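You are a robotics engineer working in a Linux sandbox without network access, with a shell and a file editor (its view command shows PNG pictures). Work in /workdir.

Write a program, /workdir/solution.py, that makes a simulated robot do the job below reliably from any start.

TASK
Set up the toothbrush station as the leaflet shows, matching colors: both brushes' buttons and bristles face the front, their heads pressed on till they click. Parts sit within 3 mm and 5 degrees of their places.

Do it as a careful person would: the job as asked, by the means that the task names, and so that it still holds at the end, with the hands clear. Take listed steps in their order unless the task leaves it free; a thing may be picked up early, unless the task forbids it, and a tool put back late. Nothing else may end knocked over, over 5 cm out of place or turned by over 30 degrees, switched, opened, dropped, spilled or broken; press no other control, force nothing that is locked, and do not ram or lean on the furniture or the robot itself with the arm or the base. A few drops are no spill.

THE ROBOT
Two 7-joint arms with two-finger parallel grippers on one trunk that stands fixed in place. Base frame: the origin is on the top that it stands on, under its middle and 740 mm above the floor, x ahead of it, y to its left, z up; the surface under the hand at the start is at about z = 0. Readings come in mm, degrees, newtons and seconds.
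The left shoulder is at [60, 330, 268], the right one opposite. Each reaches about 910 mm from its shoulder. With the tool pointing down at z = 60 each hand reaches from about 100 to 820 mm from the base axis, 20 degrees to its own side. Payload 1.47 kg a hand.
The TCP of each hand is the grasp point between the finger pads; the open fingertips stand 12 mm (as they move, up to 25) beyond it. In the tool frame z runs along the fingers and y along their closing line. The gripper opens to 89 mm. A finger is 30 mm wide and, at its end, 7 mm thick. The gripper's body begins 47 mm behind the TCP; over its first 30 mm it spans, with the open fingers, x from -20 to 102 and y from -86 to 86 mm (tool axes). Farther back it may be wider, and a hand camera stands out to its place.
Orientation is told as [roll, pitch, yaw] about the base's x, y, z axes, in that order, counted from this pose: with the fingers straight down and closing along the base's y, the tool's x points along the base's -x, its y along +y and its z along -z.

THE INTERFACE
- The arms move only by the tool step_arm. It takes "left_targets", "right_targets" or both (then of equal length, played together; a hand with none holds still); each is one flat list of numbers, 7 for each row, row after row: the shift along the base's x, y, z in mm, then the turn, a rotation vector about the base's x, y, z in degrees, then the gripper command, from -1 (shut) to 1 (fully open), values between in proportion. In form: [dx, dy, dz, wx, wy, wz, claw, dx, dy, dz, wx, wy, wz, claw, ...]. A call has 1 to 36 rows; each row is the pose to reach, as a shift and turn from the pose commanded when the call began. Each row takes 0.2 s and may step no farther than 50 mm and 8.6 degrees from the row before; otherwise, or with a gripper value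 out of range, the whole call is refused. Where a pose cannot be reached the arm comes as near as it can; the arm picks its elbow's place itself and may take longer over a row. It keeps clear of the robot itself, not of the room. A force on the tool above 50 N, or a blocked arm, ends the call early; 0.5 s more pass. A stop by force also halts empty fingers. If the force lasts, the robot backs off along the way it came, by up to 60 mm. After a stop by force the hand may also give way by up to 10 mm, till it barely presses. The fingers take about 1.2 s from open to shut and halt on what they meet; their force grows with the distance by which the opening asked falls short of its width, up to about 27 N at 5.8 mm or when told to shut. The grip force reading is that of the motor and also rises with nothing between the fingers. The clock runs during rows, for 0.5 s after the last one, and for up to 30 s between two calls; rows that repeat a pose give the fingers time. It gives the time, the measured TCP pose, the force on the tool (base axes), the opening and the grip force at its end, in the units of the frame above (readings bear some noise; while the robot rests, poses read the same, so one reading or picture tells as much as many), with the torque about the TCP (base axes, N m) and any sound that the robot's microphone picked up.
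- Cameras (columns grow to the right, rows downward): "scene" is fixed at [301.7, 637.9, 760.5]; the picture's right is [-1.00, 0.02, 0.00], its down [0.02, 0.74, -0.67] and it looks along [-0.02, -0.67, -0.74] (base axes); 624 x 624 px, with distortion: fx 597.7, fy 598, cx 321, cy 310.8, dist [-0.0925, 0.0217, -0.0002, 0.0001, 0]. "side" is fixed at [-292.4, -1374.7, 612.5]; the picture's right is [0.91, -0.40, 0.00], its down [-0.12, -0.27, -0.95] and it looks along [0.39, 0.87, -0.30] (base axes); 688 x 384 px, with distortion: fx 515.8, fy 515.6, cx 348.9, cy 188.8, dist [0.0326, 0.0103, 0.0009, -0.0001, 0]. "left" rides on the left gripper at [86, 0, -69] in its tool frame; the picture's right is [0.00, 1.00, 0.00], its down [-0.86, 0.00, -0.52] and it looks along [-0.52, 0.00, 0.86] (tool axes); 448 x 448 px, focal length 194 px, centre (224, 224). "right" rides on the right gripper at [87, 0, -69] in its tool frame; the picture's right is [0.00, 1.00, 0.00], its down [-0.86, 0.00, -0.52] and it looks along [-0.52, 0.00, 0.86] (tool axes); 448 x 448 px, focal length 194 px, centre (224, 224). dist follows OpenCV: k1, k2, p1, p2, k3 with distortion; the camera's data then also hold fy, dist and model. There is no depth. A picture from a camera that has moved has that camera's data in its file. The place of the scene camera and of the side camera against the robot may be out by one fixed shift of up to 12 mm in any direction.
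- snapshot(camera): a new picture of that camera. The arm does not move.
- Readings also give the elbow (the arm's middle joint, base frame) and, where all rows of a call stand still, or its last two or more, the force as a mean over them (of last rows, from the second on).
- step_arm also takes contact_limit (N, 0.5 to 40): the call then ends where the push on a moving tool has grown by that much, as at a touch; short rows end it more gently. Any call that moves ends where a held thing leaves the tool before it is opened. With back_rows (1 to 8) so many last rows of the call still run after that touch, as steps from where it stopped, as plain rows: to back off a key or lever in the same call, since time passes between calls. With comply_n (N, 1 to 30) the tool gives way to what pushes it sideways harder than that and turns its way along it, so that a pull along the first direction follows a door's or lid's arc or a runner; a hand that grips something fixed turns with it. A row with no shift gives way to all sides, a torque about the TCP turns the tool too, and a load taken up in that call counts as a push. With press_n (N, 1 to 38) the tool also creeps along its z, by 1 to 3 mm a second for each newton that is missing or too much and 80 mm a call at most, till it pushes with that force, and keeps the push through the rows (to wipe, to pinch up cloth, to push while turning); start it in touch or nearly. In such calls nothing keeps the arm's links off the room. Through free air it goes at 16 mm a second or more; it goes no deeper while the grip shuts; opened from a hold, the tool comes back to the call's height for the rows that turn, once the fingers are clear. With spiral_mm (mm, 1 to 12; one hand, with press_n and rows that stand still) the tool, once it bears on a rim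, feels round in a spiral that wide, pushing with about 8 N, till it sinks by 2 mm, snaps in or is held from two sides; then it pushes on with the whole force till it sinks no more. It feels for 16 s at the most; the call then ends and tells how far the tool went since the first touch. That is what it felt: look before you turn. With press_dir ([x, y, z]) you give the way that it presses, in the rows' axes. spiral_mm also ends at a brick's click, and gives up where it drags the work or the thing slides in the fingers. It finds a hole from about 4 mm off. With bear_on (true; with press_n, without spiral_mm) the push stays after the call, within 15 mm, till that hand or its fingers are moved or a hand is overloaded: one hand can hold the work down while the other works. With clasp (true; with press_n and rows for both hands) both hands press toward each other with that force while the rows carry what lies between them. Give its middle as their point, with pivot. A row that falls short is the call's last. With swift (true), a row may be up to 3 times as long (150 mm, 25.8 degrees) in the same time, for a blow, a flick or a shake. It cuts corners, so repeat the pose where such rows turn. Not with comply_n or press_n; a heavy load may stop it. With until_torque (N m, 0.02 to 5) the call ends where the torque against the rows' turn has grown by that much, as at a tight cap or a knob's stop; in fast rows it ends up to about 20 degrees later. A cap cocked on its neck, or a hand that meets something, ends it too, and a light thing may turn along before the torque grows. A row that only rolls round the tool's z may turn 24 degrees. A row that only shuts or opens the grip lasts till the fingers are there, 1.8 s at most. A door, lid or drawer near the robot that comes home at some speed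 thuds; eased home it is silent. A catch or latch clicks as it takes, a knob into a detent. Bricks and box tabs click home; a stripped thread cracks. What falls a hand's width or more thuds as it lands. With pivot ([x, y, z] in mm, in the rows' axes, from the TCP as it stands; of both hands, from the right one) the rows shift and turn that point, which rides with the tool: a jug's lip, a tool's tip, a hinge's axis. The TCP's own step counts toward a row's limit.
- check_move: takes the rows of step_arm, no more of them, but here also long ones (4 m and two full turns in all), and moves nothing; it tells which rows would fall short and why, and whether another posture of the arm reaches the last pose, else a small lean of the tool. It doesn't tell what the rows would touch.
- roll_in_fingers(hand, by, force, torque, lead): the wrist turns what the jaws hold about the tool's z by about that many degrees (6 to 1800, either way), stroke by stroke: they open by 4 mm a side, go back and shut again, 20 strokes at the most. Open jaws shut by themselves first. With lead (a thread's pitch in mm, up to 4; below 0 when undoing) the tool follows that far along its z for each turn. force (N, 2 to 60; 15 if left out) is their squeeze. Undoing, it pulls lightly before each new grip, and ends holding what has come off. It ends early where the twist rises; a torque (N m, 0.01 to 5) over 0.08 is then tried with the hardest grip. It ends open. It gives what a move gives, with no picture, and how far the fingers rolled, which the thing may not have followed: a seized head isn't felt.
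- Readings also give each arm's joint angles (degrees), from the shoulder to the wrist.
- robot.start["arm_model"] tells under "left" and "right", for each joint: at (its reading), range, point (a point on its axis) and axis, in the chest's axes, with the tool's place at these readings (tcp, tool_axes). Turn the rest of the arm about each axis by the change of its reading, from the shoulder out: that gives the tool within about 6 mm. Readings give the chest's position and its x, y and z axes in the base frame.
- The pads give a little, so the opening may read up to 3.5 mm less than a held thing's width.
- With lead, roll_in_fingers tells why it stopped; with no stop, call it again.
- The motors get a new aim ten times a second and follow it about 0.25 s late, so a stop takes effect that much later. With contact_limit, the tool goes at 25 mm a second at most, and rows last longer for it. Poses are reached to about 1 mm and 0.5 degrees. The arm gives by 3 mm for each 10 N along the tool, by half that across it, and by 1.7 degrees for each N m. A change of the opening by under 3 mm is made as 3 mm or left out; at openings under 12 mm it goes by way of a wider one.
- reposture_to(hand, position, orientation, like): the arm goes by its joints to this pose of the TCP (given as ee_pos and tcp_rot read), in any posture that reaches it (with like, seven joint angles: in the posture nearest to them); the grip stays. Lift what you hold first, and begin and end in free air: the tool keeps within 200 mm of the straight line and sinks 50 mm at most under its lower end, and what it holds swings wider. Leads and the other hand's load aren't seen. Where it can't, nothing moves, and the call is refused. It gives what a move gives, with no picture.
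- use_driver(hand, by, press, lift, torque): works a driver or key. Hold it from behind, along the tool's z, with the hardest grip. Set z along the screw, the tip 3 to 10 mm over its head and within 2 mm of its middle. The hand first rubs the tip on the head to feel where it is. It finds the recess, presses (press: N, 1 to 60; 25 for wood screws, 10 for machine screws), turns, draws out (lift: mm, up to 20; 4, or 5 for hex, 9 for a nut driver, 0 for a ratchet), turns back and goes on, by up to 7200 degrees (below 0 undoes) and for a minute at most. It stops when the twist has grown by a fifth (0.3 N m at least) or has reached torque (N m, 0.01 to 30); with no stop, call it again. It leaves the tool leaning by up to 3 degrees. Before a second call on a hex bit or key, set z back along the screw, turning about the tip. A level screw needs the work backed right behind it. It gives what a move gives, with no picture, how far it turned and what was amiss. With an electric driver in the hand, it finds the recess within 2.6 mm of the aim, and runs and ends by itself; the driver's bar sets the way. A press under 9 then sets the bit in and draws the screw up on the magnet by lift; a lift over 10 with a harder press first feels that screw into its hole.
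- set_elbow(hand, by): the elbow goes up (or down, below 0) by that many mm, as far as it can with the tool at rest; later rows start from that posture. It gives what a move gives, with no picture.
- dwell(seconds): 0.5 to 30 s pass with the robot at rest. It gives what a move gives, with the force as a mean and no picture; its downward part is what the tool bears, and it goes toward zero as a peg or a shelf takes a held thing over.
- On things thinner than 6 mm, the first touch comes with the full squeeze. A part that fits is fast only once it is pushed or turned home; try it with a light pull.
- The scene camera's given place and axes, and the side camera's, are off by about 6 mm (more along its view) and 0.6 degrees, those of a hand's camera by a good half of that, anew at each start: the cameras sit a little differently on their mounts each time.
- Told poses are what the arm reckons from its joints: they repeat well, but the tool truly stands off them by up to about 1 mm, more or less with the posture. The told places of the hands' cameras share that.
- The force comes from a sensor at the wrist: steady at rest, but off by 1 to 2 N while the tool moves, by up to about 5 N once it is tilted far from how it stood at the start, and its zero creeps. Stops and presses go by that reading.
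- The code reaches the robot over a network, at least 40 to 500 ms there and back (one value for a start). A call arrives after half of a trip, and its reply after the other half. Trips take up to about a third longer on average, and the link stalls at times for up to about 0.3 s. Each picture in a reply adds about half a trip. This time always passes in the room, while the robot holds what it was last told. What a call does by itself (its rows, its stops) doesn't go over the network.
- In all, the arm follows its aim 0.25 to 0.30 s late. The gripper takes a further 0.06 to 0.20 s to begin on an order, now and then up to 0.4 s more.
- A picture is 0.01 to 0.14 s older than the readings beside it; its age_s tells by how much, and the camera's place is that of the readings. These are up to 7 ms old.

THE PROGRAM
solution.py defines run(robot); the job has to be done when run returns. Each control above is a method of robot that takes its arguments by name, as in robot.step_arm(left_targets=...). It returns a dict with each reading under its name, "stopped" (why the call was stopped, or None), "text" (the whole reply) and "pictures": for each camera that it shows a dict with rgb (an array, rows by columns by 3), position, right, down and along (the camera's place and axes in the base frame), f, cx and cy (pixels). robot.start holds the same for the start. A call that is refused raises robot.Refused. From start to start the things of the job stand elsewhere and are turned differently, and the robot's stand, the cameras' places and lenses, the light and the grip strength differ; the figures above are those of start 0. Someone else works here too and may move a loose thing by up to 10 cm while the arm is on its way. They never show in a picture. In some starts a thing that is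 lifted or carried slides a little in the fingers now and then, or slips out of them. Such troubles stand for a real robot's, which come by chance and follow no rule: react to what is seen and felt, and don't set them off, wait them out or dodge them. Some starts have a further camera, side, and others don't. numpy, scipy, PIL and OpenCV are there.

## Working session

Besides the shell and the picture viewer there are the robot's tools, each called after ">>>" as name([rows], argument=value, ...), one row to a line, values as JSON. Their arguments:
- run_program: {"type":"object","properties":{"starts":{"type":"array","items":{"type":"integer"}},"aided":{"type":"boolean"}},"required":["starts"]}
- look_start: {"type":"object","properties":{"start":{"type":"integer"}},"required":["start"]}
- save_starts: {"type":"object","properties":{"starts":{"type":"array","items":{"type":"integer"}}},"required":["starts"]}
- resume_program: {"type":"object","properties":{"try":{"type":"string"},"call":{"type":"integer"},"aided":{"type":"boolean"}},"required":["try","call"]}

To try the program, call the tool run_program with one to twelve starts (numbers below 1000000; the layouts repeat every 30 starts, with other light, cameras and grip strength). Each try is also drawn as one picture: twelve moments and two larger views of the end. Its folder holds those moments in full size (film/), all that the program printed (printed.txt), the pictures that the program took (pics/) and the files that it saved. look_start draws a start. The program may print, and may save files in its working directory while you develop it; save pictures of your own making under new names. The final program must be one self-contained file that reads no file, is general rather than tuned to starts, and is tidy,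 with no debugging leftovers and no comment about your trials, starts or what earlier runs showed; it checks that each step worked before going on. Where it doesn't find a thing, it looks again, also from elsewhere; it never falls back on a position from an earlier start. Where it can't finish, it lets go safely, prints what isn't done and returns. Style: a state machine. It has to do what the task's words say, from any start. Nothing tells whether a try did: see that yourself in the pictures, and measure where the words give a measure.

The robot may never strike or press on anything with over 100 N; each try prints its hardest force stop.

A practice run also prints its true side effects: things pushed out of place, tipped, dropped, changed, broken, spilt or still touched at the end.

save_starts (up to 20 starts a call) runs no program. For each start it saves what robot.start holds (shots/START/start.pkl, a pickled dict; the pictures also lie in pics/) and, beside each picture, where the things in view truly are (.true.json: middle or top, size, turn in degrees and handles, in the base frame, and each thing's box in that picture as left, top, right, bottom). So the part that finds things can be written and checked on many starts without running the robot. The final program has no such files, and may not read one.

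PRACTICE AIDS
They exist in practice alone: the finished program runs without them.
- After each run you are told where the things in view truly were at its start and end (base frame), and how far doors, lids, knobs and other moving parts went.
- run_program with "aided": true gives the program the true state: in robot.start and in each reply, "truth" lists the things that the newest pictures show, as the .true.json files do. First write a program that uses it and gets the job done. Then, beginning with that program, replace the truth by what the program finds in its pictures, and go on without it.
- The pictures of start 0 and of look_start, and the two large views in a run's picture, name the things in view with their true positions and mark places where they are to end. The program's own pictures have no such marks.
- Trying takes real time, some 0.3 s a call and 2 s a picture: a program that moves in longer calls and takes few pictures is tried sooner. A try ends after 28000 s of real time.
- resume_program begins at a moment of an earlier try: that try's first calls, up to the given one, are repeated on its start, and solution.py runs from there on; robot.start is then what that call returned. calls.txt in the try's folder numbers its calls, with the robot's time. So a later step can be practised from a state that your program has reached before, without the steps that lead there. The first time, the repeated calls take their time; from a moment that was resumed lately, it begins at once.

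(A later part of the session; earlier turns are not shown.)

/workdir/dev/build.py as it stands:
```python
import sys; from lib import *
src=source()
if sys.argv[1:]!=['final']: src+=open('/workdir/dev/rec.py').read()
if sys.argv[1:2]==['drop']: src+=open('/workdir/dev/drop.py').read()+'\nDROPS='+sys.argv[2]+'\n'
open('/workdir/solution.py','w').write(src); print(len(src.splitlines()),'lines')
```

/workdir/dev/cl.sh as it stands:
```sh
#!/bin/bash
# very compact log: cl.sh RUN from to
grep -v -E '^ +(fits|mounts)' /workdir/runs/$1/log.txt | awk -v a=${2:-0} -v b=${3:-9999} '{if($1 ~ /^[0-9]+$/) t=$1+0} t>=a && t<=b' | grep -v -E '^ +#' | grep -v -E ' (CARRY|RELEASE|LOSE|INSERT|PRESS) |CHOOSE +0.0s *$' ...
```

>>> run_program(starts=[1000,1001,1002,1003,1004,1005,1006,1007,1008,1009], aided=false)

```text
start 1000: the program ran to its end; ended at 450 s after 239 calls; force stops 0; side effects: none; picture: runs/035_start1000/film.png
truly, at the start (base frame, mm): blue toothbrush handle middle [378.0, 290.0, 91.0], turned -70.0 degrees; pink toothbrush handle middle [378.0, 210.0, 91.0], turned -115.0 degrees; green brush head middle [306.0, -180.0, 48.0], turned -90.0 degrees; yellow brush head middle [226.0, -180.0, 48.0], turned -90.0 degrees; brush head cover middle [371.0, -292.0, 64.0], turned -21.0 degrees; upturned gargle cup middle [198.0, 338.0, 48.0], turned 38.0 degrees; sand timer middle [311.0, 193.0, 48.0], turned -152.0 degrees; drip drawer middle [139.0, 170.0, 17.0], turned 60.0 degrees; blue brush head middle [226.0, -249.0, 48.0], turned -110.0 degrees; pink brush head middle [306.0, -251.0, 48.0], turned -65.0 degrees; toothbrush station leaflet middle [590.0, 0.0, 133.0], turned -90.0 degrees; toothbrush station base middle [348.0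, 20.0, 34.0], turned -90.0 degrees; toothbrush board middle [308.0, 20.0, 11.0], turned -90.0 degrees; bamboo towel tray middle [578.0, -480.0, 14.0], turned -90.0 degrees; lavender guest soap middle [433.0, 480.0, 19.0], turned -93.0 degrees; lavender guest soap middle [367.0, 480.0, 19.0], turned -86.0 degrees
truly, at the end (base frame, mm): blue toothbrush handle middle [330.0, 50.0, 117.0], turned -90.0 degrees; pink toothbrush handle middle [330.0, -9.0, 117.0], turned -89.0 degrees; green brush head middle [346.0, -59.0, 82.0], turned -91.0 degrees; yellow brush head middle [346.0, -83.0, 82.0], turned -90.0 degrees; brush head cover middle [348.0, -72.0, 90.0], turned -8.0 degrees; upturned gargle cup middle [349.0, 113.0, 75.0], turned 27.0 degrees; sand timer middle [379.0, 20.0, 75.0], turned 150.0 degrees; drip drawer middle [321.0, 20.0, 22.0], turned -90.0 degrees; blue brush head middle [328.0, 50.0, 220.0], turned -90.0 degrees; pink brush head middle [328.0, -9.0, 220.0], turned -90.0 degrees; blue guest towel middle [299.0, -502.0, 22.0], its own corners [[375.0, -600.0, 3.0], [279.0, -536.0, 3.0], [167.0, -539.0, 34.0], [352.0, -354.0, 12.0]], 30% lying open; lavender guest soap middle [367.0, 480.0, 19.0], turned -86.0 degrees; lavender guest soap middle [433.0, 480.0, 19.0], turned -93.0 degrees; bamboo drain grid middle [400.0, 578.0, 19.0], turned -2.0 degrees; china soap dish middle [525.0, 530.0, 18.0], turned -90.0 degrees; soap board middle [513.0, 530.0, 4.0], turned -90.0 degrees
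The toothbrush station is set up.

start 1001: the program ran to its end; ended at 369 s after 192 calls; force stops 0; side effects: none; picture: runs/035_start1001/film.png
truly, at the start (base frame, mm): blue toothbrush handle middle [428.0, 340.0, 91.0], turned -70.0 degrees; pink toothbrush handle middle [428.0, 260.0, 91.0], turned -115.0 degrees; green brush head middle [356.0, -130.0, 48.0], turned -90.0 degrees; yellow brush head middle [276.0, -130.0, 48.0], turned -90.0 degrees; brush head cover middle [457.0, -147.0, 64.0], turned 16.0 degrees; upturned gargle cup middle [311.0, 389.0, 48.0], turned 78.0 degrees; sand timer middle [496.0, 131.0, 49.0], turned -74.0 degrees; drip drawer middle [187.0, 247.0, 16.0], turned -17.0 degrees; blue brush head middle [276.0, -199.0, 48.0], turned -110.0 degrees; pink brush head middle [356.0, -201.0, 48.0], turned -65.0 degrees; toothbrush station base middle [398.0, 70.0, 34.0], turned -90.0 degrees; toothbrush board middle [358.0, 70.0, 11.0], turned -90.0 degrees; toothbrush station leaflet middle [647.0, 61.0, 133.0], turned -88.0 degrees; blue guest towel middle [349.0, -452.0, 22.0], its own corners [[425.0, -549.0, 3.0], [329.0, -486.0, 3.0], [217.0, -489.0, 34.0], [402.0, -305.0, 13.0]], 30% lying open; bamboo towel tray middle [628.0, -430.0, 14.0], turned -90.0 degrees
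truly, at the end (base frame, mm): blue toothbrush handle middle [380.0, 100.0, 117.0], turned -91.0 degrees; pink toothbrush handle middle [380.0, 40.0, 117.0], turned -90.0 degrees; green brush head middle [395.0, -9.0, 82.0], turned -90.0 degrees; yellow brush head middle [395.0, -33.0, 82.0], turned -91.0 degrees; brush head cover middle [398.0, -22.0, 90.0], turned 16.0 degrees; upturned gargle cup middle [398.0, 162.0, 75.0], turned 63.0 degrees; sand timer middle [429.0, 70.0, 75.0], turned -73.0 degrees; drip drawer middle [371.0, 70.0, 22.0], turned -90.0 degrees; blue brush head middle [378.0, 101.0, 220.0], turned -90.0 degrees; pink brush head middle [377.0, 41.0, 220.0], turned -90.0 degrees; blue guest towel middle [349.0, -452.0, 22.0], its own corners [[425.0, -549.0, 3.0], [329.0, -486.0, 3.0], [217.0, -489.0, 35.0], [402.0, -304.0, 12.0]], 30% lying open; lavender guest soap middle [417.0, 530.0, 19.0], turned -86.0 degrees; lavender guest soap middle [483.0, 530.0, 19.0], turned -93.0 degrees; bamboo drain grid middle [450.0, 628.0, 19.0], turned -2.0 degrees
The toothbrush station is set up.

start 1002: the program ran to its end; ended at 367 s after 221 calls; force stops 0; side effects: none; picture: runs/035_start1002/film.png
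truly, at the start (base frame, mm): blue toothbrush handle middle [428.0, 340.0, 91.0], turned -70.0 degrees; pink toothbrush handle middle [428.0, 260.0, 91.0], turned -115.0 degrees; green brush head middle [356.0, -130.0, 48.0], turned -90.0 degrees; yellow brush head middle [276.0, -130.0, 48.0], turned -90.0 degrees; brush head cover middle [469.0, -172.0, 64.0], turned -19.0 degrees; upturned gargle cup middle [244.0, 342.0, 48.0], turned -39.0 degrees; sand timer middle [460.0, 20.0, 49.0], turned 142.0 degrees; drip drawer middle [190.0, 229.0, 17.0], turned -76.0 degrees; blue brush head middle [276.0, -199.0, 48.0], turned -110.0 degrees; pink brush head middle [356.0, -201.0, 48.0], turned -65.0 degrees; toothbrush station base middle [398.0, 70.0, 34.0], turned -90.0 degrees; toothbrush board middle [358.0, 70.0, 11.0], turned -90.0 degrees; toothbrush station leaflet middle [634.0, 66.0, 133.0], turned -91.0 degrees; blue guest towel middle [349.0, -452.0, 22.0], its own corners [[425.0, -549.0, 3.0], [329.0, -486.0, 3.0], [217.0, -489.0, 35.0], [402.0, -305.0, 13.0]], 30% lying open; lavender guest soap middle [417.0, 530.0, 19.0], turned -86.0 degrees; lavender guest soap middle [483.0, 530.0, 19.0], turned -93.0 degrees
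truly, at the end (base frame, mm): blue toothbrush handle middle [380.0, 100.0, 117.0], turned -90.0 degrees; pink toothbrush handle middle [380.0, 40.0, 117.0], turned -89.0 degrees; green brush head middle [396.0, -10.0, 82.0], turned -91.0 degrees; yellow brush head middle [396.0, -33.0, 82.0], turned -91.0 degrees; brush head cover middle [398.0, -21.0, 90.0], turned -18.0 degrees; upturned gargle cup middle [399.0, 162.0, 75.0], turned -54.0 degrees; sand timer middle [430.0, 70.0, 75.0], turned 142.0 degrees; drip drawer middle [372.0, 70.0, 22.0], turned -90.0 degrees; blue brush head middle [378.0, 101.0, 220.0], turned -91.0 degrees; pink brush head middle [378.0, 41.0, 220.0], turned -91.0 degrees; blue guest towel middle [349.0, -452.0, 22.0], its own corners [[425.0, -549.0, 3.0], [329.0, -486.0, 3.0], [217.0, -489.0, 35.0], [402.0, -304.0, 13.0]], 30% lying open; lavender guest soap middle [417.0, 530.0, 19.0], turned -86.0 degrees; lavender guest soap middle [483.0, 530.0, 19.0], turned -93.0 degrees; bamboo drain grid middle [450.0, 628.0, 19.0], turned -2.0 degrees
The toothbrush station is set up.

start 1003: the program ran to its end; ended at 345 s after 193 calls; force stops 0; side effects: none; picture: runs/035_start1003/film.png
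truly, at the start (base frame, mm): blue toothbrush handle middle [428.0, 340.0, 91.0], turned -70.0 degrees; pink toothbrush handle middle [428.0, 260.0, 91.0], turned -115.0 degrees; green brush head middle [356.0, -130.0, 48.0], turned -90.0 degrees; yellow brush head middle [276.0, -130.0, 48.0], turned -90.0 degrees; brush head cover middle [450.0, -143.0, 64.0], turned -56.0 degrees; upturned gargle cup middle [297.0, 433.0, 48.0], turned -86.0 degrees; sand timer middle [334.0, 305.0, 48.0], turned 152.0 degrees; drip drawer middle [228.0, 233.0, 18.0], turned -109.0 degrees; blue brush head middle [276.0, -199.0, 48.0], turned -110.0 degrees; pink brush head middle [356.0, -201.0, 48.0], turned -65.0 degrees; toothbrush station base middle [398.0, 70.0, 34.0], turned -90.0 degrees; toothbrush station leaflet middle [644.0, 54.0, 133.0], turned -88.0 degrees; lavender guest soap middle [483.0, 530.0, 19.0], turned -93.0 degrees; toothbrush board middle [358.0, 70.0, 11.0], turned -90.0 degrees; lavender guest soap middle [417.0, 530.0, 19.0], turned -86.0 degrees; china soap dish middle [575.0, 580.0, 18.0], turned -90.0 degrees
truly, at the end (base frame, mm): blue toothbrush handle middle [380.0, 100.0, 117.0], turned -89.0 degrees; pink toothbrush handle middle [380.0, 40.0, 117.0], turned -89.0 degrees; green brush head middle [395.0, -10.0, 82.0], turned -91.0 degrees; yellow brush head middle [395.0, -34.0, 82.0], turned -90.0 degrees; brush head cover middle [398.0, -22.0, 90.0], turned -56.0 degrees; upturned gargle cup middle [398.0, 163.0, 75.0], turned -116.0 degrees; sand timer middle [429.0, 70.0, 75.0], turned 135.0 degrees; drip drawer middle [371.0, 70.0, 22.0], turned -90.0 degrees; blue brush head middle [378.0, 100.0, 220.0], turned -90.0 degrees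; pink brush head middle [378.0, 40.0, 220.0], turned -90.0 degrees; blue guest towel middle [348.0, -452.0, 22.0], its own corners [[424.0, -550.0, 3.0], [329.0, -487.0, 3.0], [217.0, -489.0, 35.0], [402.0, -304.0, 12.0]], 30% lying open; lavender guest soap middle [417.0, 530.0, 19.0], turned -86.0 degrees; lavender guest soap middle [483.0, 530.0, 19.0], turned -93.0 degrees; bamboo drain grid middle [450.0, 628.0, 19.0], turned -2.0 degrees
The toothbrush station is set up.

start 1004: the program ran to its end; ended at 403 s after 239 calls; force stops 0; side effects: none; picture: runs/035_start1004/film.png
truly, at the start (base frame, mm): blue toothbrush handle middle [428.0, 240.0, 91.0], turned -70.0 degrees; pink toothbrush handle middle [428.0, 160.0, 91.0], turned -115.0 degrees; green brush head middle [356.0, -230.0, 48.0], turned -90.0 degrees; yellow brush head middle [276.0, -230.0, 48.0], turned -90.0 degrees; brush head cover middle [412.0, -348.0, 64.0], turned -32.0 degrees; upturned gargle cup middle [227.0, 337.0, 48.0], turned -125.0 degrees; sand timer middle [491.0, -11.0, 49.0], turned 63.0 degrees; drip drawer middle [166.0, 174.0, 15.0], turned -47.0 degrees; blue brush head middle [276.0, -299.0, 48.0], turned -110.0 degrees; pink brush head middle [356.0, -301.0, 48.0], turned -65.0 degrees; toothbrush station base middle [398.0, -30.0, 34.0], turned -90.0 degrees; toothbrush station leaflet middle [642.0, -126.0, 133.0], turned -88.0 degrees; toothbrush board middle [358.0, -30.0, 11.0], turned -90.0 degrees; blue guest towel middle [349.0, -552.0, 22.0], its own corners [[425.0, -649.0, 3.0], [329.0, -586.0, 3.0], [216.0, -589.0, 34.0], [402.0, -405.0, 13.0]], 30% lying open
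truly, at the end (base frame, mm): blue toothbrush handle middle [380.0, 1.0, 117.0], turned -90.0 degrees; pink toothbrush handle middle [379.0, -59.0, 118.0], turned -90.0 degrees; green brush head middle [395.0, -109.0, 82.0], turned -90.0 degrees; yellow brush head middle [395.0, -133.0, 82.0], turned -90.0 degrees; brush head cover middle [397.0, -121.0, 90.0], turned -18.0 degrees; upturned gargle cup middle [398.0, 62.0, 75.0], turned -121.0 degrees; sand timer middle [428.0, -30.0, 75.0], turned 62.0 degrees; drip drawer middle [371.0, -30.0, 22.0], turned -90.0 degrees; blue brush head middle [377.0, 1.0, 220.0], turned -90.0 degrees; pink brush head middle [377.0, -59.0, 220.0], turned -90.0 degrees; blue guest towel middle [349.0, -552.0, 22.0], its own corners [[425.0, -649.0, 3.0], [329.0, -586.0, 3.0], [217.0, -589.0, 34.0], [402.0, -404.0, 12.0]], 30% lying open; lavender guest soap middle [417.0, 430.0, 19.0], turned -86.0 degrees; bamboo drain grid middle [450.0, 528.0, 19.0], turned -2.0 degrees; lavender guest soap middle [483.0, 430.0, 19.0], turned -93.0 degrees; china soap dish middle [575.0, 480.0, 18.0], turned -90.0 degrees; soap board middle [563.0, 480.0, 4.0], turned -90.0 degrees
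The toothbrush station is set up.

start 1005: the program ran to its end; ended at 353 s after 202 calls; force stops 0; side effects: none; picture: runs/035_start1005/film.png
truly, at the start (base frame, mm): blue toothbrush handle middle [378.0, 290.0, 91.0], turned -70.0 degrees; pink toothbrush handle middle [378.0, 210.0, 91.0], turned -115.0 degrees; green brush head middle [306.0, -180.0, 48.0], turned -90.0 degrees; yellow brush head middle [226.0, -180.0, 48.0], turned -90.0 degrees; brush head cover middle [461.0, -261.0, 64.0], turned -20.0 degrees; upturned gargle cup middle [176.0, 308.0, 48.0], turned 16.0 degrees; sand timer middle [431.0, 303.0, 48.0], turned -11.0 degrees; drip drawer middle [182.0, 158.0, 18.0], turned -38.0 degrees; blue brush head middle [226.0, -249.0, 48.0], turned -110.0 degrees; pink brush head middle [306.0, -251.0, 48.0], turned -65.0 degrees; toothbrush station leaflet middle [591.0, 23.0, 133.0], turned -92.0 degrees; toothbrush station base middle [348.0, 20.0, 34.0], turned -90.0 degrees; toothbrush board middle [308.0, 20.0, 11.0], turned -90.0 degrees; lavender guest soap middle [433.0, 480.0, 19.0], turned -93.0 degrees; lavender guest soap middle [367.0, 480.0, 19.0], turned -86.0 degrees; china soap dish middle [525.0, 530.0, 18.0], turned -90.0 degrees
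truly, at the end (base frame, mm): blue toothbrush handle middle [330.0, 51.0, 117.0], turned -91.0 degrees; pink toothbrush handle middle [330.0, -9.0, 117.0], turned -89.0 degrees; green brush head middle [346.0, -59.0, 82.0], turned -90.0 degrees; yellow brush head middle [346.0, -83.0, 82.0], turned -90.0 degrees; brush head cover middle [347.0, -72.0, 90.0], turned -5.0 degrees; upturned gargle cup middle [348.0, 112.0, 75.0], turned -134.0 degrees; sand timer middle [379.0, 21.0, 75.0], turned -69.0 degrees; drip drawer middle [322.0, 20.0, 22.0], turned -90.0 degrees; blue brush head middle [328.0, 51.0, 220.0], turned -89.0 degrees; pink brush head middle [328.0, -9.0, 220.0], turned -92.0 degrees; blue guest towel middle [299.0, -502.0, 22.0], its own corners [[375.0, -600.0, 3.0], [279.0, -536.0, 3.0], [167.0, -539.0, 34.0], [352.0, -354.0, 12.0]], 30% lying open; lavender guest soap middle [367.0, 480.0, 19.0], turned -86.0 degrees; lavender guest soap middle [433.0, 480.0, 19.0], turned -93.0 degrees; bamboo drain grid middle [400.0, 578.0, 19.0], turned -2.0 degrees; china soap dish middle [525.0, 530.0, 18.0], turned -90.0 degrees; soap board middle [513.0, 530.0, 4.0], turned -90.0 degrees
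The toothbrush station is set up.

start 1006: the program ran to its end; ended at 384 s after 212 calls; force stops 0; side effects: none; picture: runs/035_start1006/film.png
truly, at the start (base frame, mm): blue toothbrush handle middle [428.0, 190.0, 91.0], turned -70.0 degrees; pink toothbrush handle middle [428.0, 110.0, 91.0], turned -115.0 degrees; green brush head middle [356.0, -280.0, 48.0], turned -90.0 degrees; yellow brush head middle [276.0, -280.0, 48.0], turned -90.0 degrees; brush head cover middle [443.0, -274.0, 64.0], turned -29.0 degrees; upturned gargle cup middle [223.0, 265.0, 48.0], turned 69.0 degrees; sand timer middle [347.0, 181.0, 48.0], turned -165.0 degrees; drip drawer middle [171.0, 123.0, 15.0], turned -95.0 degrees; blue brush head middle [276.0, -349.0, 48.0], turned -110.0 degrees; pink brush head middle [356.0, -351.0, 48.0], turned -65.0 degrees; blue guest towel middle [348.0, -602.0, 22.0], its own corners [[424.0, -700.0, 3.0], [329.0, -637.0, 3.0], [217.0, -639.0, 34.0], [402.0, -455.0, 13.0]], 30% lying open; toothbrush station base middle [398.0, -80.0, 34.0], turned -90.0 degrees; toothbrush board middle [358.0, -80.0, 11.0], turned -90.0 degrees; toothbrush station leaflet middle [647.0, -110.0, 133.0], turned -89.0 degrees
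truly, at the end (base frame, mm): blue toothbrush handle middle [380.0, -49.0, 117.0], turned -90.0 degrees; pink toothbrush handle middle [379.0, -109.0, 117.0], turned -89.0 degrees; green brush head middle [395.0, -160.0, 82.0], turned -90.0 degrees; yellow brush head middle [395.0, -184.0, 82.0], turned -90.0 degrees; brush head cover middle [398.0, -172.0, 90.0], turned -14.0 degrees; upturned gargle cup middle [399.0, 12.0, 75.0], turned 69.0 degrees; sand timer middle [429.0, -79.0, 75.0], turned -166.0 degrees; drip drawer middle [371.0, -80.0, 22.0], turned -90.0 degrees; blue brush head middle [378.0, -49.0, 220.0], turned -90.0 degrees; pink brush head middle [377.0, -109.0, 220.0], turned -90.0 degrees; bamboo drain grid middle [450.0, 478.0, 19.0], turned -2.0 degrees; blue guest towel middle [348.0, -602.0, 22.0], its own corners [[424.0, -700.0, 3.0], [329.0, -637.0, 3.0], [216.0, -639.0, 34.0], [402.0, -454.0, 12.0]], 30% lying open; lavender guest soap middle [417.0, 380.0, 19.0], turned -86.0 degrees; lavender guest soap middle [483.0, 380.0, 19.0], turned -93.0 degrees; china soap dish middle [575.0, 430.0, 18.0], turned -90.0 degrees; soap board middle [563.0, 430.0, 4.0], turned -90.0 degrees
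The toothbrush station is set up.

start 1007: the program ran to its end; ended at 414 s after 214 calls; force stops 0; side effects: none; picture: runs/035_start1007/film.png
truly, at the start (base frame, mm): blue toothbrush handle middle [378.0, 290.0, 91.0], turned -70.0 degrees; pink toothbrush handle middle [378.0, 210.0, 91.0], turned -115.0 degrees; green brush head middle [306.0, -180.0, 48.0], turned -90.0 degrees; yellow brush head middle [226.0, -180.0, 48.0], turned -90.0 degrees; brush head cover middle [357.0, -283.0, 64.0], turned 46.0 degrees; upturned gargle cup middle [161.0, 284.0, 48.0], turned -99.0 degrees; sand timer middle [415.0, 91.0, 49.0], turned 34.0 degrees; drip drawer middle [202.0, 185.0, 18.0], turned -90.0 degrees; blue brush head middle [226.0, -249.0, 48.0], turned -110.0 degrees; pink brush head middle [306.0, -251.0, 48.0], turned -65.0 degrees; toothbrush station base middle [348.0, 20.0, 34.0], turned -90.0 degrees; toothbrush station leaflet middle [583.0, 21.0, 133.0], turned -91.0 degrees; toothbrush board middle [308.0, 20.0, 11.0], turned -90.0 degrees; bamboo towel tray middle [578.0, -480.0, 14.0], turned -90.0 degrees; blue guest towel middle [298.0, -502.0, 22.0], its own corners [[374.0, -600.0, 3.0], [279.0, -537.0, 3.0], [166.0, -539.0, 34.0], [352.0, -356.0, 13.0]], 30% lying open
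truly, at the end (base frame, mm): blue toothbrush handle middle [330.0, 50.0, 117.0], turned -91.0 degrees; pink toothbrush handle middle [330.0, -10.0, 117.0], turned -90.0 degrees; green brush head middle [346.0, -60.0, 82.0], turned -90.0 degrees; yellow brush head middle [345.0, -84.0, 82.0], turned -90.0 degrees; brush head cover middle [348.0, -72.0, 90.0], turned 64.0 degrees; upturned gargle cup middle [349.0, 112.0, 75.0], turned 111.0 degrees; sand timer middle [379.0, 20.0, 75.0], turned 33.0 degrees; drip drawer middle [321.0, 20.0, 22.0], turned -90.0 degrees; blue brush head middle [328.0, 51.0, 220.0], turned -90.0 degrees; pink brush head middle [327.0, -10.0, 220.0], turned -90.0 degrees; blue guest towel middle [298.0, -502.0, 22.0], its own corners [[374.0, -600.0, 3.0], [279.0, -537.0, 3.0], [166.0, -539.0, 34.0], [352.0, -354.0, 12.0]], 30% lying open; lavender guest soap middle [367.0, 480.0, 19.0], turned -86.0 degrees; lavender guest soap middle [433.0, 480.0, 19.0], turned -93.0 degrees; bamboo drain grid middle [400.0, 578.0, 19.0], turned -2.0 degrees; china soap dish middle [525.0, 530.0, 18.0], turned -90.0 degrees; soap board middle [513.0, 530.0, 4.0], turned -90.0 degrees
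The toothbrush station is set up.

start 1008: the program ran to its end; ended at 484 s after 294 calls; force stops 0; side effects: bs cup on the floor; picture: runs/035_start1008/film.png
truly, at the start (base frame, mm): blue toothbrush handle middle [428.0, 240.0, 91.0], turned -70.0 degrees; pink toothbrush handle middle [428.0, 160.0, 91.0], turned -115.0 degrees; green brush head middle [356.0, -230.0, 48.0], turned -90.0 degrees; yellow brush head middle [276.0, -230.0, 48.0], turned -90.0 degrees; brush head cover middle [460.0, -288.0, 64.0], turned -16.0 degrees; upturned gargle cup middle [141.0, 234.0, 28.0], turned -92.0 degrees; sand timer middle [336.0, 251.0, 48.0], turned 46.0 degrees; drip drawer middle [221.0, 103.0, 18.0], turned 83.0 degrees; blue brush head middle [276.0, -299.0, 49.0], turned -110.0 degrees; pink brush head middle [356.0, -301.0, 49.0], turned -65.0 degrees; toothbrush station base middle [398.0, -30.0, 34.0], turned -90.0 degrees; toothbrush board middle [358.0, -30.0, 11.0], turned -90.0 degrees; toothbrush station leaflet middle [635.0, -70.0, 133.0], turned -89.0 degrees
truly, at the end (base frame, mm): blue toothbrush handle middle [428.0, 240.0, 91.0], turned -70.0 degrees; pink toothbrush handle middle [428.0, 160.0, 91.0], turned -115.0 degrees; green brush head middle [396.0, -110.0, 82.0], turned -90.0 degrees; yellow brush head middle [395.0, -134.0, 82.0], turned -90.0 degrees; brush head cover middle [398.0, -121.0, 90.0], turned -1.0 degrees; upturned gargle cup middle [-744.0, 103.0, -712.0], turned 104.0 degrees; sand timer middle [429.0, -30.0, 75.0], turned 45.0 degrees; drip drawer middle [371.0, -30.0, 22.0], turned -90.0 degrees; blue brush head middle [275.0, -299.0, 48.0], turned -110.0 degrees; pink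 brush head middle [355.0, -301.0, 48.0], turned -65.0 degrees; blue guest towel middle [348.0, -552.0, 22.0], its own corners [[424.0, -650.0, 3.0], [329.0, -587.0, 3.0], [217.0, -589.0, 35.0], [402.0, -404.0, 13.0]], 30% lying open; lavender guest soap middle [417.0, 430.0, 19.0], turned -86.0 degrees; bamboo drain grid middle [450.0, 528.0, 19.0], turned -2.0 degrees; lavender guest soap middle [483.0, 430.0, 19.0], turned -93.0 degrees; china soap dish middle [575.0, 480.0, 18.0], turned -90.0 degrees; soap board middle [563.0, 480.0, 4.0], turned -90.0 degrees
Not in place: cup, pink handle, blue handle, blue head, pink head

start 1009: the program ran to its end; ended at 432 s after 255 calls; force stops 0; side effects: none; picture: runs/035_start1009/film.png
truly, at the start (base frame, mm): blue toothbrush handle middle [378.0, 290.0, 91.0], turned -70.0 degrees; pink toothbrush handle middle [378.0, 210.0, 91.0], turned -115.0 degrees; green brush head middle [306.0, -180.0, 48.0], turned -90.0 degrees; yellow brush head middle [226.0, -180.0, 48.0], turned -90.0 degrees; brush head cover middle [360.0, -156.0, 64.0], turned 87.0 degrees; upturned gargle cup middle [255.0, 341.0, 48.0], turned -180.0 degrees; sand timer middle [312.0, 276.0, 48.0], turned -16.0 degrees; drip drawer middle [199.0, 192.0, 18.0], turned 172.0 degrees; blue brush head middle [226.0, -249.0, 48.0], turned -110.0 degrees; pink brush head middle [306.0, -251.0, 48.0], turned -65.0 degrees; toothbrush station leaflet middle [597.0, 39.0, 133.0], turned -89.0 degrees; toothbrush station base middle [348.0, 20.0, 34.0], turned -90.0 degrees; toothbrush board middle [308.0, 20.0, 11.0], turned -90.0 degrees; blue guest towel middle [299.0, -502.0, 22.0], its own corners [[375.0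, -600.0, 3.0], [279.0, -536.0, 3.0], [167.0, -539.0, 35.0], [352.0, -355.0, 13.0]], 30% lying open; bamboo towel tray middle [578.0, -480.0, 14.0], turned -90.0 degrees; lavender guest soap middle [433.0, 480.0, 19.0], turned -93.0 degrees
truly, at the end (base frame, mm): blue toothbrush handle middle [330.0, 50.0, 117.0], turned -89.0 degrees; pink toothbrush handle middle [330.0, -10.0, 117.0], turned -89.0 degrees; green brush head middle [346.0, -60.0, 82.0], turned -92.0 degrees; yellow brush head middle [346.0, -83.0, 82.0], turned -91.0 degrees; brush head cover middle [348.0, -71.0, 90.0], turned 87.0 degrees; upturned gargle cup middle [349.0, 112.0, 75.0], turned 132.0 degrees; sand timer middle [379.0, 20.0, 75.0], turned -30.0 degrees; drip drawer middle [322.0, 20.0, 22.0], turned -90.0 degrees; blue brush head middle [328.0, 51.0, 220.0], turned -90.0 degrees; pink brush head middle [328.0, -10.0, 220.0], turned -91.0 degrees; blue guest towel middle [299.0, -502.0, 22.0], its own corners [[375.0, -600.0, 3.0], [279.0, -536.0, 3.0], [167.0, -539.0, 35.0], [352.0, -354.0, 12.0]], 30% lying open; lavender guest soap middle [367.0, 480.0, 19.0], turned -86.0 degrees; lavender guest soap middle [433.0, 480.0, 19.0], turned -93.0 degrees; bamboo drain grid middle [400.0, 578.0, 19.0], turned -2.0 degrees; china soap dish middle [525.0, 530.0, 18.0], turned -90.0 degrees; soap board middle [513.0, 530.0, 4.0], turned -90.0 degrees
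The toothbrush station is set up.
```

View /workdir/runs/035_start1008/film.png

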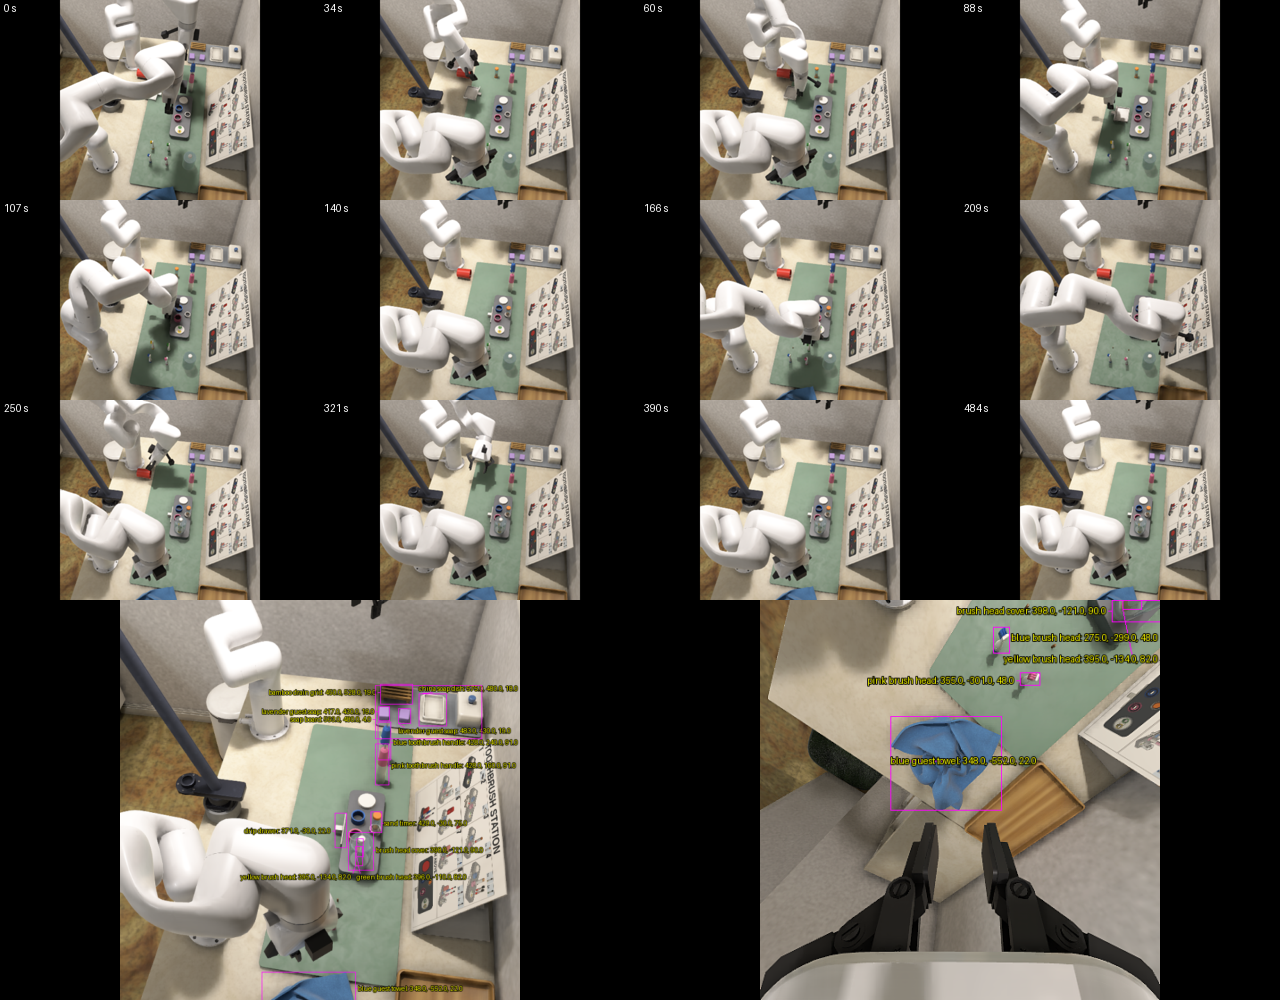

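```bash
cd /workdir; cp solution.py /tmp/solution_035.py; rm -rf /tmp/src_035; cp -r src /tmp/src_035; ls runs/035_start1008 runs/035_start1008/film; ls runs/035_start1008/pics | grep png | tr '\n' ' '; cut -c1-150 runs/035_start1008/calls.txt | sed -n '1,12p'
```

```text
runs/035_start1008:
calls.txt
film
film.png
pics
printed.txt
solution.py

runs/035_start1008/film:
00_0s.png
01_34s.png
02_60s.png
03_88s.png
04_107s.png
05_140s.png
06_166s.png
07_209s.png
08_250s.png
09_321s.png
10_390s.png
11_484s.png
000_left.png 000_right.png 000_scene.png 000_side.png 006_right.png 010_right.png 015_right.png 019_right.png 025_left.png 030_left.png 034_left.png 039_left.png 043_left.png 046_left.png 052_left.png 057_left.png 063_right.png 065_right.png 076_right.png 081_left.png 083_left.png 088_left.png 093_left.png 098_right.png 100_right.png 105_right.png 110_right.png 113_right.png 116_right.png 120_right.png 125_right.png 128_right.png 131_right.png 141_right.png 145_right.png 149_right.png 153_right.png 155_right.png 160_right.png 165_right.png 170_left.png 172_left.png 176_left.png 181_left.png 184_left.png 190_right.png 194_right.png 198_right.png 203_left.png 205_left.png 215_left.png 219_left.png 223_left.png 229_right.png 233_right.png 237_right.png 241_right.png 247_left.png 251_left.png 255_left.png 259_left.png 265_right.png 269_right.png 273_right.png 277_right.png 283_left.png 287_left.png 291_left.png 295_left.png 301_right.png 305_right.png 309_right.png 313_right.png 319_left.png 323_left.png 327_left.png 331_left.png 1 4.3 s step_arm
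2 4.5 s check_move
3 4.6 s check_move
4 7.5 s step_arm
5 7.6 s snapshot
6 7.8 s check_move
7 8.0 s check_move
8 10.9 s step_arm
9 11.1 s snapshot
10 11.3 s check_move
11 11.4 s check_move
12 15.9 s step_arm
```

```bash
cd /workdir; sed -n '150,205p' runs/035_start1008/calls.txt | tr '\n' ';'; python - <<'E'
import cv2,numpy as np
ims=[]
for n in ['170_left','172_left','176_left','181_left','184_left','203_left','205_left','215_left']:
    im=cv2.imread(f'/workdir/runs/035_start1008/pics/{n}.png')[::-1,::-1].copy(); cv2.putText(im,n,(5,20),0,.6,(0,0,255),2); ims.append(im)
cv2.imwrite('/tmp/m.png',np.vstack([np.hstack(ims[:4]),np.hstack(ims[4:])]))
E
ls runs | grep -E "start(18|48|78|108|138|168|198)$"
```

```text
150 266.3 s step_arm;151 268.0 s step_arm;152 268.1 s snapshot;153 271.0 s check_move;154 276.4 s step_arm;155 276.5 s snapshot;156 281.5 s step_arm;157 281.6 s check_move;158 281.8 s check_move;159 286.1 s step_arm;160 286.2 s snapshot;161 286.5 s check_move;162 286.7 s check_move;163 290.8 s step_arm;164 290.9 s snapshot;165 291.1 s check_move;166 291.3 s check_move;167 295.6 s step_arm;168 295.7 s snapshot;169 304.1 s step_arm;170 304.2 s check_move;171 308.9 s step_arm;172 309.1 s snapshot;173 310.8 s step_arm;174 311.0 s snapshot;175 314.8 s step_arm;176 316.9 s step_arm;177 318.6 s step_arm;178 319.5 s step_arm;179 321.4 s step_arm;180 321.5 s check_move;181 321.6 s check_move;182 326.5 s step_arm;183 326.6 s snapshot;184 326.8 s check_move;185 326.9 s check_move;186 331.1 s step_arm;187 331.2 s snapshot;188 331.4 s check_move;189 331.6 s check_move;190 335.9 s step_arm;191 336.0 s snapshot;192 342.2 s step_arm;193 342.3 s check_move;194 342.4 s check_move;195 345.8 s step_arm;196 345.9 s snapshot;197 346.1 s check_move;198 346.2 s check_move;199 349.1 s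 step_arm;200 349.3 s snapshot;201 349.5 s check_move;202 349.6 s check_move;203 354.1 s step_arm;204 354.3 s snapshot;205 354.5 s check_move;019_start48
024_start78
027_start108
```

View /tmp/m.png

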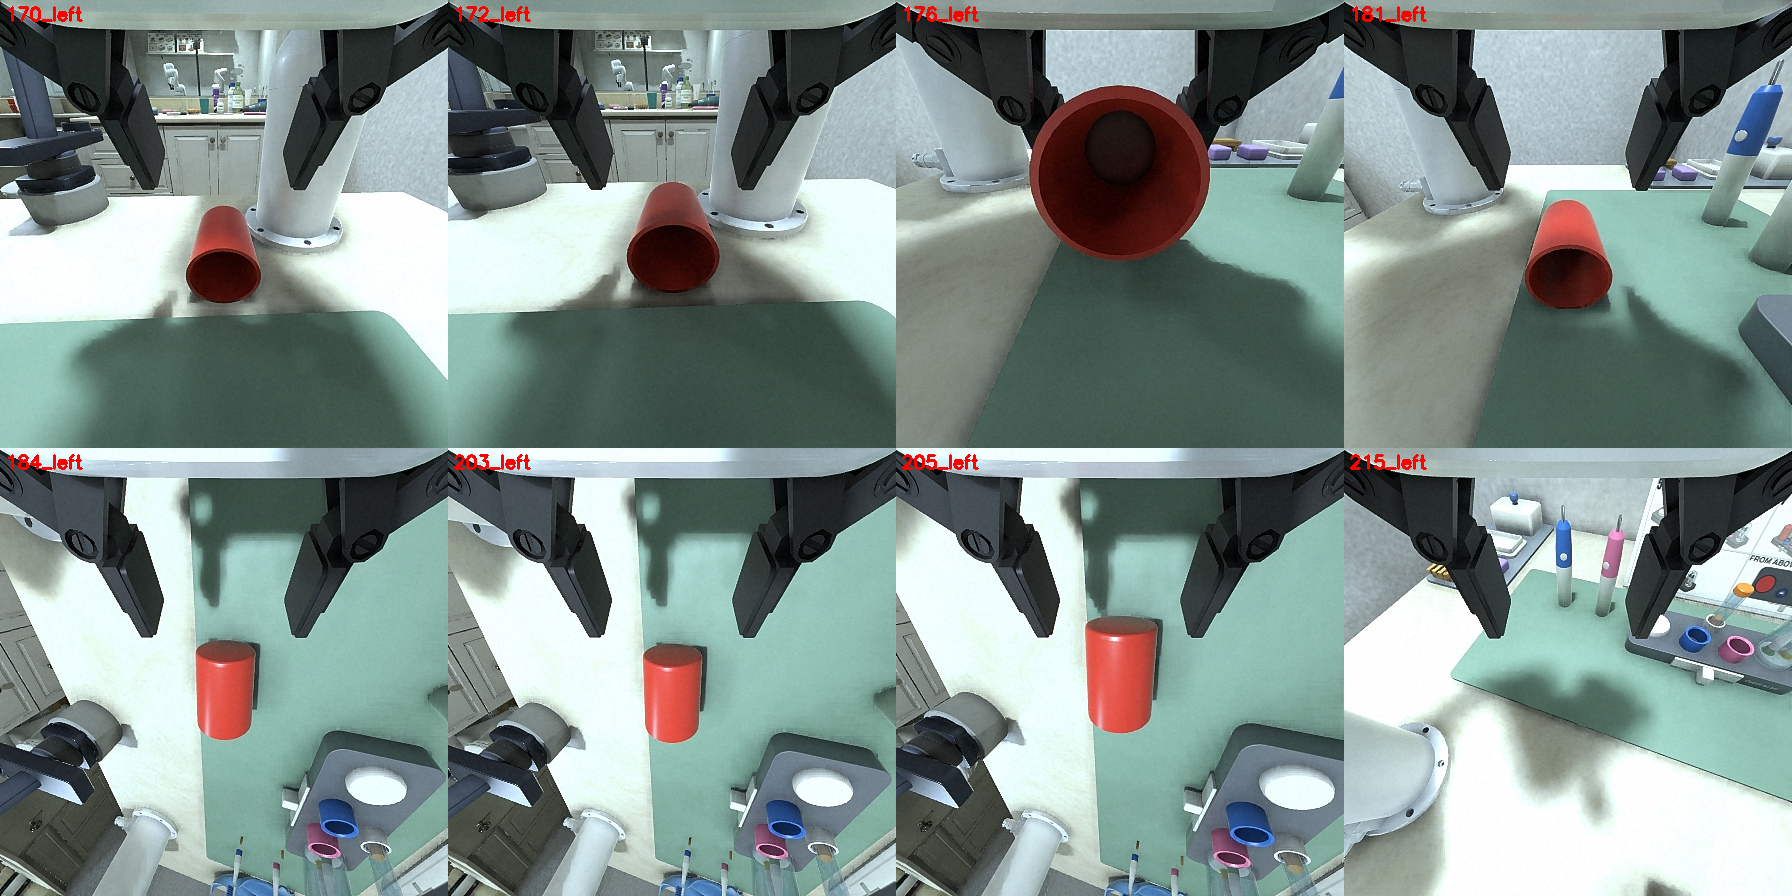

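```bash
cd /workdir/dev; export OMP_NUM_THREADS=1; for r in 019_start48 024_start78 027_start108; do echo == $r; bash cl.sh $r 0 2000 | grep -i "cup" | cut -c1-170 | head -24; done; cd ..; python dev/build.py; cat dev/rec.py
```

```text
== 019_start48
== 024_start78
== 027_start108
 cup err [-0.5 0.6 -0.2] lean 91.8/92
 cup err [-0.5 0.6 -0.2] lean 91.8/92
242 CHOOSE cup left hold z48 pick [ 1.1 28.2 177.8 205.1 150.3] place [ 30. -0. 90. 149.4 281.8] ASIDE
250 APPROACH cup err [ 1.6 0.3 -0.2] lean 91.8/92 
256 GRASP cup err [2.1 0.2 0.9] lean 91.8/91 
261 ALIGN cup err [-0.8 -1.7 0.8] lean 90.1/90 | in hand [ 0.3 -0. -0. ] [0.3 0.1 0.2]
266 VERIFY cup err [-0.8 -1.3 0.6] lean 90.2/91 | off [ 0.5 166.9 90.1 0. ] placed False
266 CHOOSE cup left hold z48 pick [-60.8 8.7 99.1 85.6 164.8] place [ 21.2 -21.2 45. 117.8 213.3] ASIDE
276 APPROACH cup err [-0.1 1.9 0.6] lean 90.3/91 
282 GRASP cup err [0.3 2.1 1. ] lean 90.3/91 
288 ALIGN cup err [-1.9 -1.7 -1. ] lean 0.7/1 | in hand [2.3 0.5 1.7] [-0.4 0.2 0.2]
294 VERIFY cup err [-1.2 -0.4 0.5] lean 0.2/0 | off [-27.6 182.5 0.3 0. ] placed False
294 CHOOSE cup left hold z68 pick [ -0.1 0.2 14.9 59.8 189. ] place [ -0.1 0.4 15.1 53.3 369.1] SEAT
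300 APPROACH cup err [-0.7 0.4 0.6] lean 0.3/0 
304 GRASP cup err [-0.7 0.4 0.7] lean 0.3/0 
308 ALIGN cup err [-0.2 -0.6 0.4] lean 1.1/0 | in hand [-0.9 -0.3 -0.5] [0.3 0.7 0. ]
314 VERIFY cup err [-0.8 0.1 -0. ] lean 1.2/0 | off [-0.1 0.9 0.7 0. ] placed True
2209 lines


# ====================================================================== development recorder (not in the final file)
import pickle, time, traceback
np.set_printoptions(precision=1, suppress=True, linewidth=220)
TN={'board':'toothbrush board','base':'toothbrush station base','drawer':'drip drawer','sand timer':'sand timer','cover':'brush head cover','cup':'upturned gargle cup','blue handle':'blue toothbrush handle','pink handle':'pink toothbrush handle',**{c+' head':c+' brush head' for c in('green','yellow','blue','pink')}}
import builtins
LOG=open('log.txt','w')
def print(*a):
    builtins.print(*a,file=LOG,flush=True)
    if str(a[0]).startswith(('Not in','The tooth','Traceback','DROP')): builtins.print(*a)
class Tape:
    def __init__(s,robot):
        s.r=robot; s.Refused=robot.Refused; s.truth={}; s.t=0; s.state=''; s.job=None
        s.start=dict(robot.start); s.start['pictures']={k:v for k,v in robot.start['pictures'].items() if k in('left','right')}
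        s.calls=[('start',{},s.start,'',None)]; s.see(s.start)
    def see(s,r):
        s.truth.update({t['name']:t for t in r.get('truth') or []}); s.t=r.get('time_s',s.t)
    def __getattr__(s,name):
        def call(**kw):
            try: r=getattr(s.r,name)(**kw)
            except s.Refused as e:
                print('      REFUSED',name,e); s.calls.append((name,kw,None,s.state,None)); raise
            sc=s.job.scene; belief={t.name:(None if t.pose is None else t.pose.copy(),t.holder and t.holder.name,t.placed) for t in [sc.board,sc.base]+sc.parts} if name=='snapshot' else None
            s.calls.append((name,kw,r,s.state,belief)); s.see(r); n=len(s.calls)-1
            if name=='step_arm':
                h='left' if 'left_targets' in kw else 'right'; arm=next(a for a in s.job.arms if a.name==h)
                miss=np.array(r[h+'_ee_pos'])-arm.aim[:3,3]-kw[h+'_targets'][-7:-4]
                print(f'      #{n} {h[0]} rows {len(kw[h+"_targets"])//7} lim {kw.get("contact_limit")} at',r[h+'_ee_pos'],r[h+'_tcp_rot'],'miss',miss,'F',r[h+'_contact_force'],'gap',r[h+'_finger_gap'],'elb',round(r[h+'_elbow'][2]),'J7',round(r[h+'_joint angles'][6]),(r['stopped'] or '')[:90].replace("the force on the tool changed by as much as was asked; the comman","touch"),r.get('heard',''))
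            elif name=='check_move':
                if 'every row' not in r['text']: print(f'      #{n} check',r['text'][:300].replace('\n',' | '))
            elif name!='snapshot': print(f'      #{n}',name,kw)
            else: print(f'      #{n} picture {kw["camera"]}', 'readings' if 'left_ee_pos' in r else '')
            return r
        return call
    def err(s,th):
        t=s.truth.get(TN[th.name])
        if th.pose is None: return th.name+' MISSING'
        p=th.holder.tool@th.pose if th.holder else th.pose; c=apply(p,th.middle)
        if t is None: return f'{th.name} at {c} yaw {lean_and_yaw(p)[1]:.0f} lean {lean(p):.0f}'
        return f"{th.name} err {c-t['centre']}"+(f" yaw {nearest_turn(lean_and_yaw(p)[1]-t['yaw']-90):.1f}" if th.faced else '')+f" lean {lean(p):.1f}/{t.get('tilt')}"
def run(robot):
    tape=Tape(robot); job=tape.job=Job(tape); sc=job.scene; T0=time.time(); notes=[]
    def wrap(name):
        f=getattr(job,name)
        def g():
            tape.state=name; t0=time.process_time(); p0=job.plan; del notes[:]
            try: return f()
            finally:
                p=job.plan; x=''
                if name in('choose','replan','put_down') and p and p is not p0 and p.part.pose is not None:
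                    t=p.arm.aim if p.part.holder else p.part.pose@p.grip; e=p.goal.pose@spin(Z,p.spin)@p.grip
                    x=f'{p.part.name} {p.arm.name} hold z{p.hold.at[2]} pick {np.r_[p.arm.posture(t)[0][:2],p.arm.posture(t)[1:]]} place {np.r_[p.arm.posture(e)[0][:2],p.arm.posture(e)[1:]]} open {p.opening} rel {p.release} {"SEAT" if p.goal.length else "ASIDE"}'
                elif name in('find_station','survey','find','inspect'):
                    x=''.join('\n        '+tape.err(t) for t in [sc.board,sc.base]+sc.parts*(name!='find_station'))+'\n        mounts '+str([np.round(a.camera.mount,2).tolist() for a in job.arms])
                elif p and name in('study','approach','align','verify','insert','press','grasp'):
                    x=tape.err(p.part)+' | '+tape.err(sc.base)
                    if name=='align' and p.part.holder: d=p.part.pose@p.grip; x+=f' | in hand {apply(p.part.pose,p.part.pivot)-apply(inverse(p.grip),p.part.pivot)} {turn_between(SAME,d)}'
                    if name in('insert','press') and p.part.holder: x+=f' | out {job.still_out():.1f}'
                    if name=='verify' and p.part.pose is not None and sc.base.pose is not None: x+=f' | off {np.array(sc.offset(p.part,p.part.pose))} placed {p.part.placed}'
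                if notes and name!='survey': x+='\n        fits '+' '.join(notes)
                print(f'{tape.t:5.0f} {time.time()-T0:5.0f} {name.upper():9s} {time.process_time()-t0:.1f}s',x)
        return g
    for n in 'find_station survey find choose study nudge approach grasp carry align replan put_down insert back_off press release verify lose recover give_up inspect finish'.split():
        if hasattr(job,n): setattr(job,n,wrap(n))
    refine,forget=sc.refine,sc.forget
    def refine2(thing,*a,**k):
        m=refine(thing,*a,**k); notes.append(f'{thing.name}:{m.share:.2f}/{m.length:.0f}'); return m
    def forget2(thing): print('      FORGET',thing.name); forget(thing)
    sc.refine,sc.forget=refine2,forget2
    if 'sabotage' in globals(): sabotage(job,tape)
    try: job.run()
    except Exception: print(traceback.format_exc())
    finally: pickle.dump(tape.calls,open('tape.pkl','wb'))grep: /workdir/runs/019_start48/log.txt: No such file or directory
grep: /workdir/runs/024_start78/log.txt: No such file or directory
```

>>> run_program(starts=[1008], aided=true)

```text
start 1008: the program ran to its end; ended at 431 s after 236 calls; force stops 0; side effects: none; picture: runs/036_start1008/film.png
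truly, at the start (base frame, mm): blue toothbrush handle middle [428.0, 240.0, 91.0], turned -70.0 degrees; pink toothbrush handle middle [428.0, 160.0, 91.0], turned -115.0 degrees; green brush head middle [356.0, -230.0, 48.0], turned -90.0 degrees; yellow brush head middle [276.0, -230.0, 48.0], turned -90.0 degrees; brush head cover middle [460.0, -288.0, 64.0], turned -16.0 degrees; upturned gargle cup middle [141.0, 234.0, 28.0], turned -92.0 degrees; sand timer middle [336.0, 251.0, 48.0], turned 46.0 degrees; drip drawer middle [221.0, 103.0, 18.0], turned 83.0 degrees; blue brush head middle [276.0, -299.0, 49.0], turned -110.0 degrees; pink brush head middle [356.0, -301.0, 49.0], turned -65.0 degrees; toothbrush station base middle [398.0, -30.0, 34.0], turned -90.0 degrees; toothbrush board middle [358.0, -30.0, 11.0], turned -90.0 degrees; toothbrush station leaflet middle [635.0, -70.0, 133.0], turned -89.0 degrees
truly, at the end (base frame, mm): blue toothbrush handle middle [380.0, 1.0, 117.0], turned -92.0 degrees; pink toothbrush handle middle [380.0, -60.0, 117.0], turned -89.0 degrees; green brush head middle [396.0, -110.0, 82.0], turned -90.0 degrees; yellow brush head middle [396.0, -134.0, 82.0], turned -91.0 degrees; brush head cover middle [398.0, -121.0, 90.0], turned -2.0 degrees; upturned gargle cup middle [399.0, 62.0, 75.0], turned 121.0 degrees; sand timer middle [430.0, -30.0, 75.0], turned 46.0 degrees; drip drawer middle [371.0, -30.0, 22.0], turned -90.0 degrees; blue brush head middle [378.0, 1.0, 220.0], turned -91.0 degrees; pink brush head middle [378.0, -60.0, 220.0], turned -90.0 degrees; blue guest towel middle [348.0, -552.0, 22.0], its own corners [[424.0, -650.0, 3.0], [329.0, -587.0, 3.0], [216.0, -589.0, 34.0], [402.0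, -404.0, 12.0]], 30% lying open; lavender guest soap middle [417.0, 430.0, 19.0], turned -86.0 degrees; bamboo drain grid middle [450.0, 528.0, 19.0], turned -2.0 degrees; lavender guest soap middle [483.0, 430.0, 19.0], turned -93.0 degrees; china soap dish middle [575.0, 480.0, 18.0], turned -90.0 degrees; soap board middle [563.0, 480.0, 4.0], turned -90.0 degrees
The toothbrush station is set up.
```

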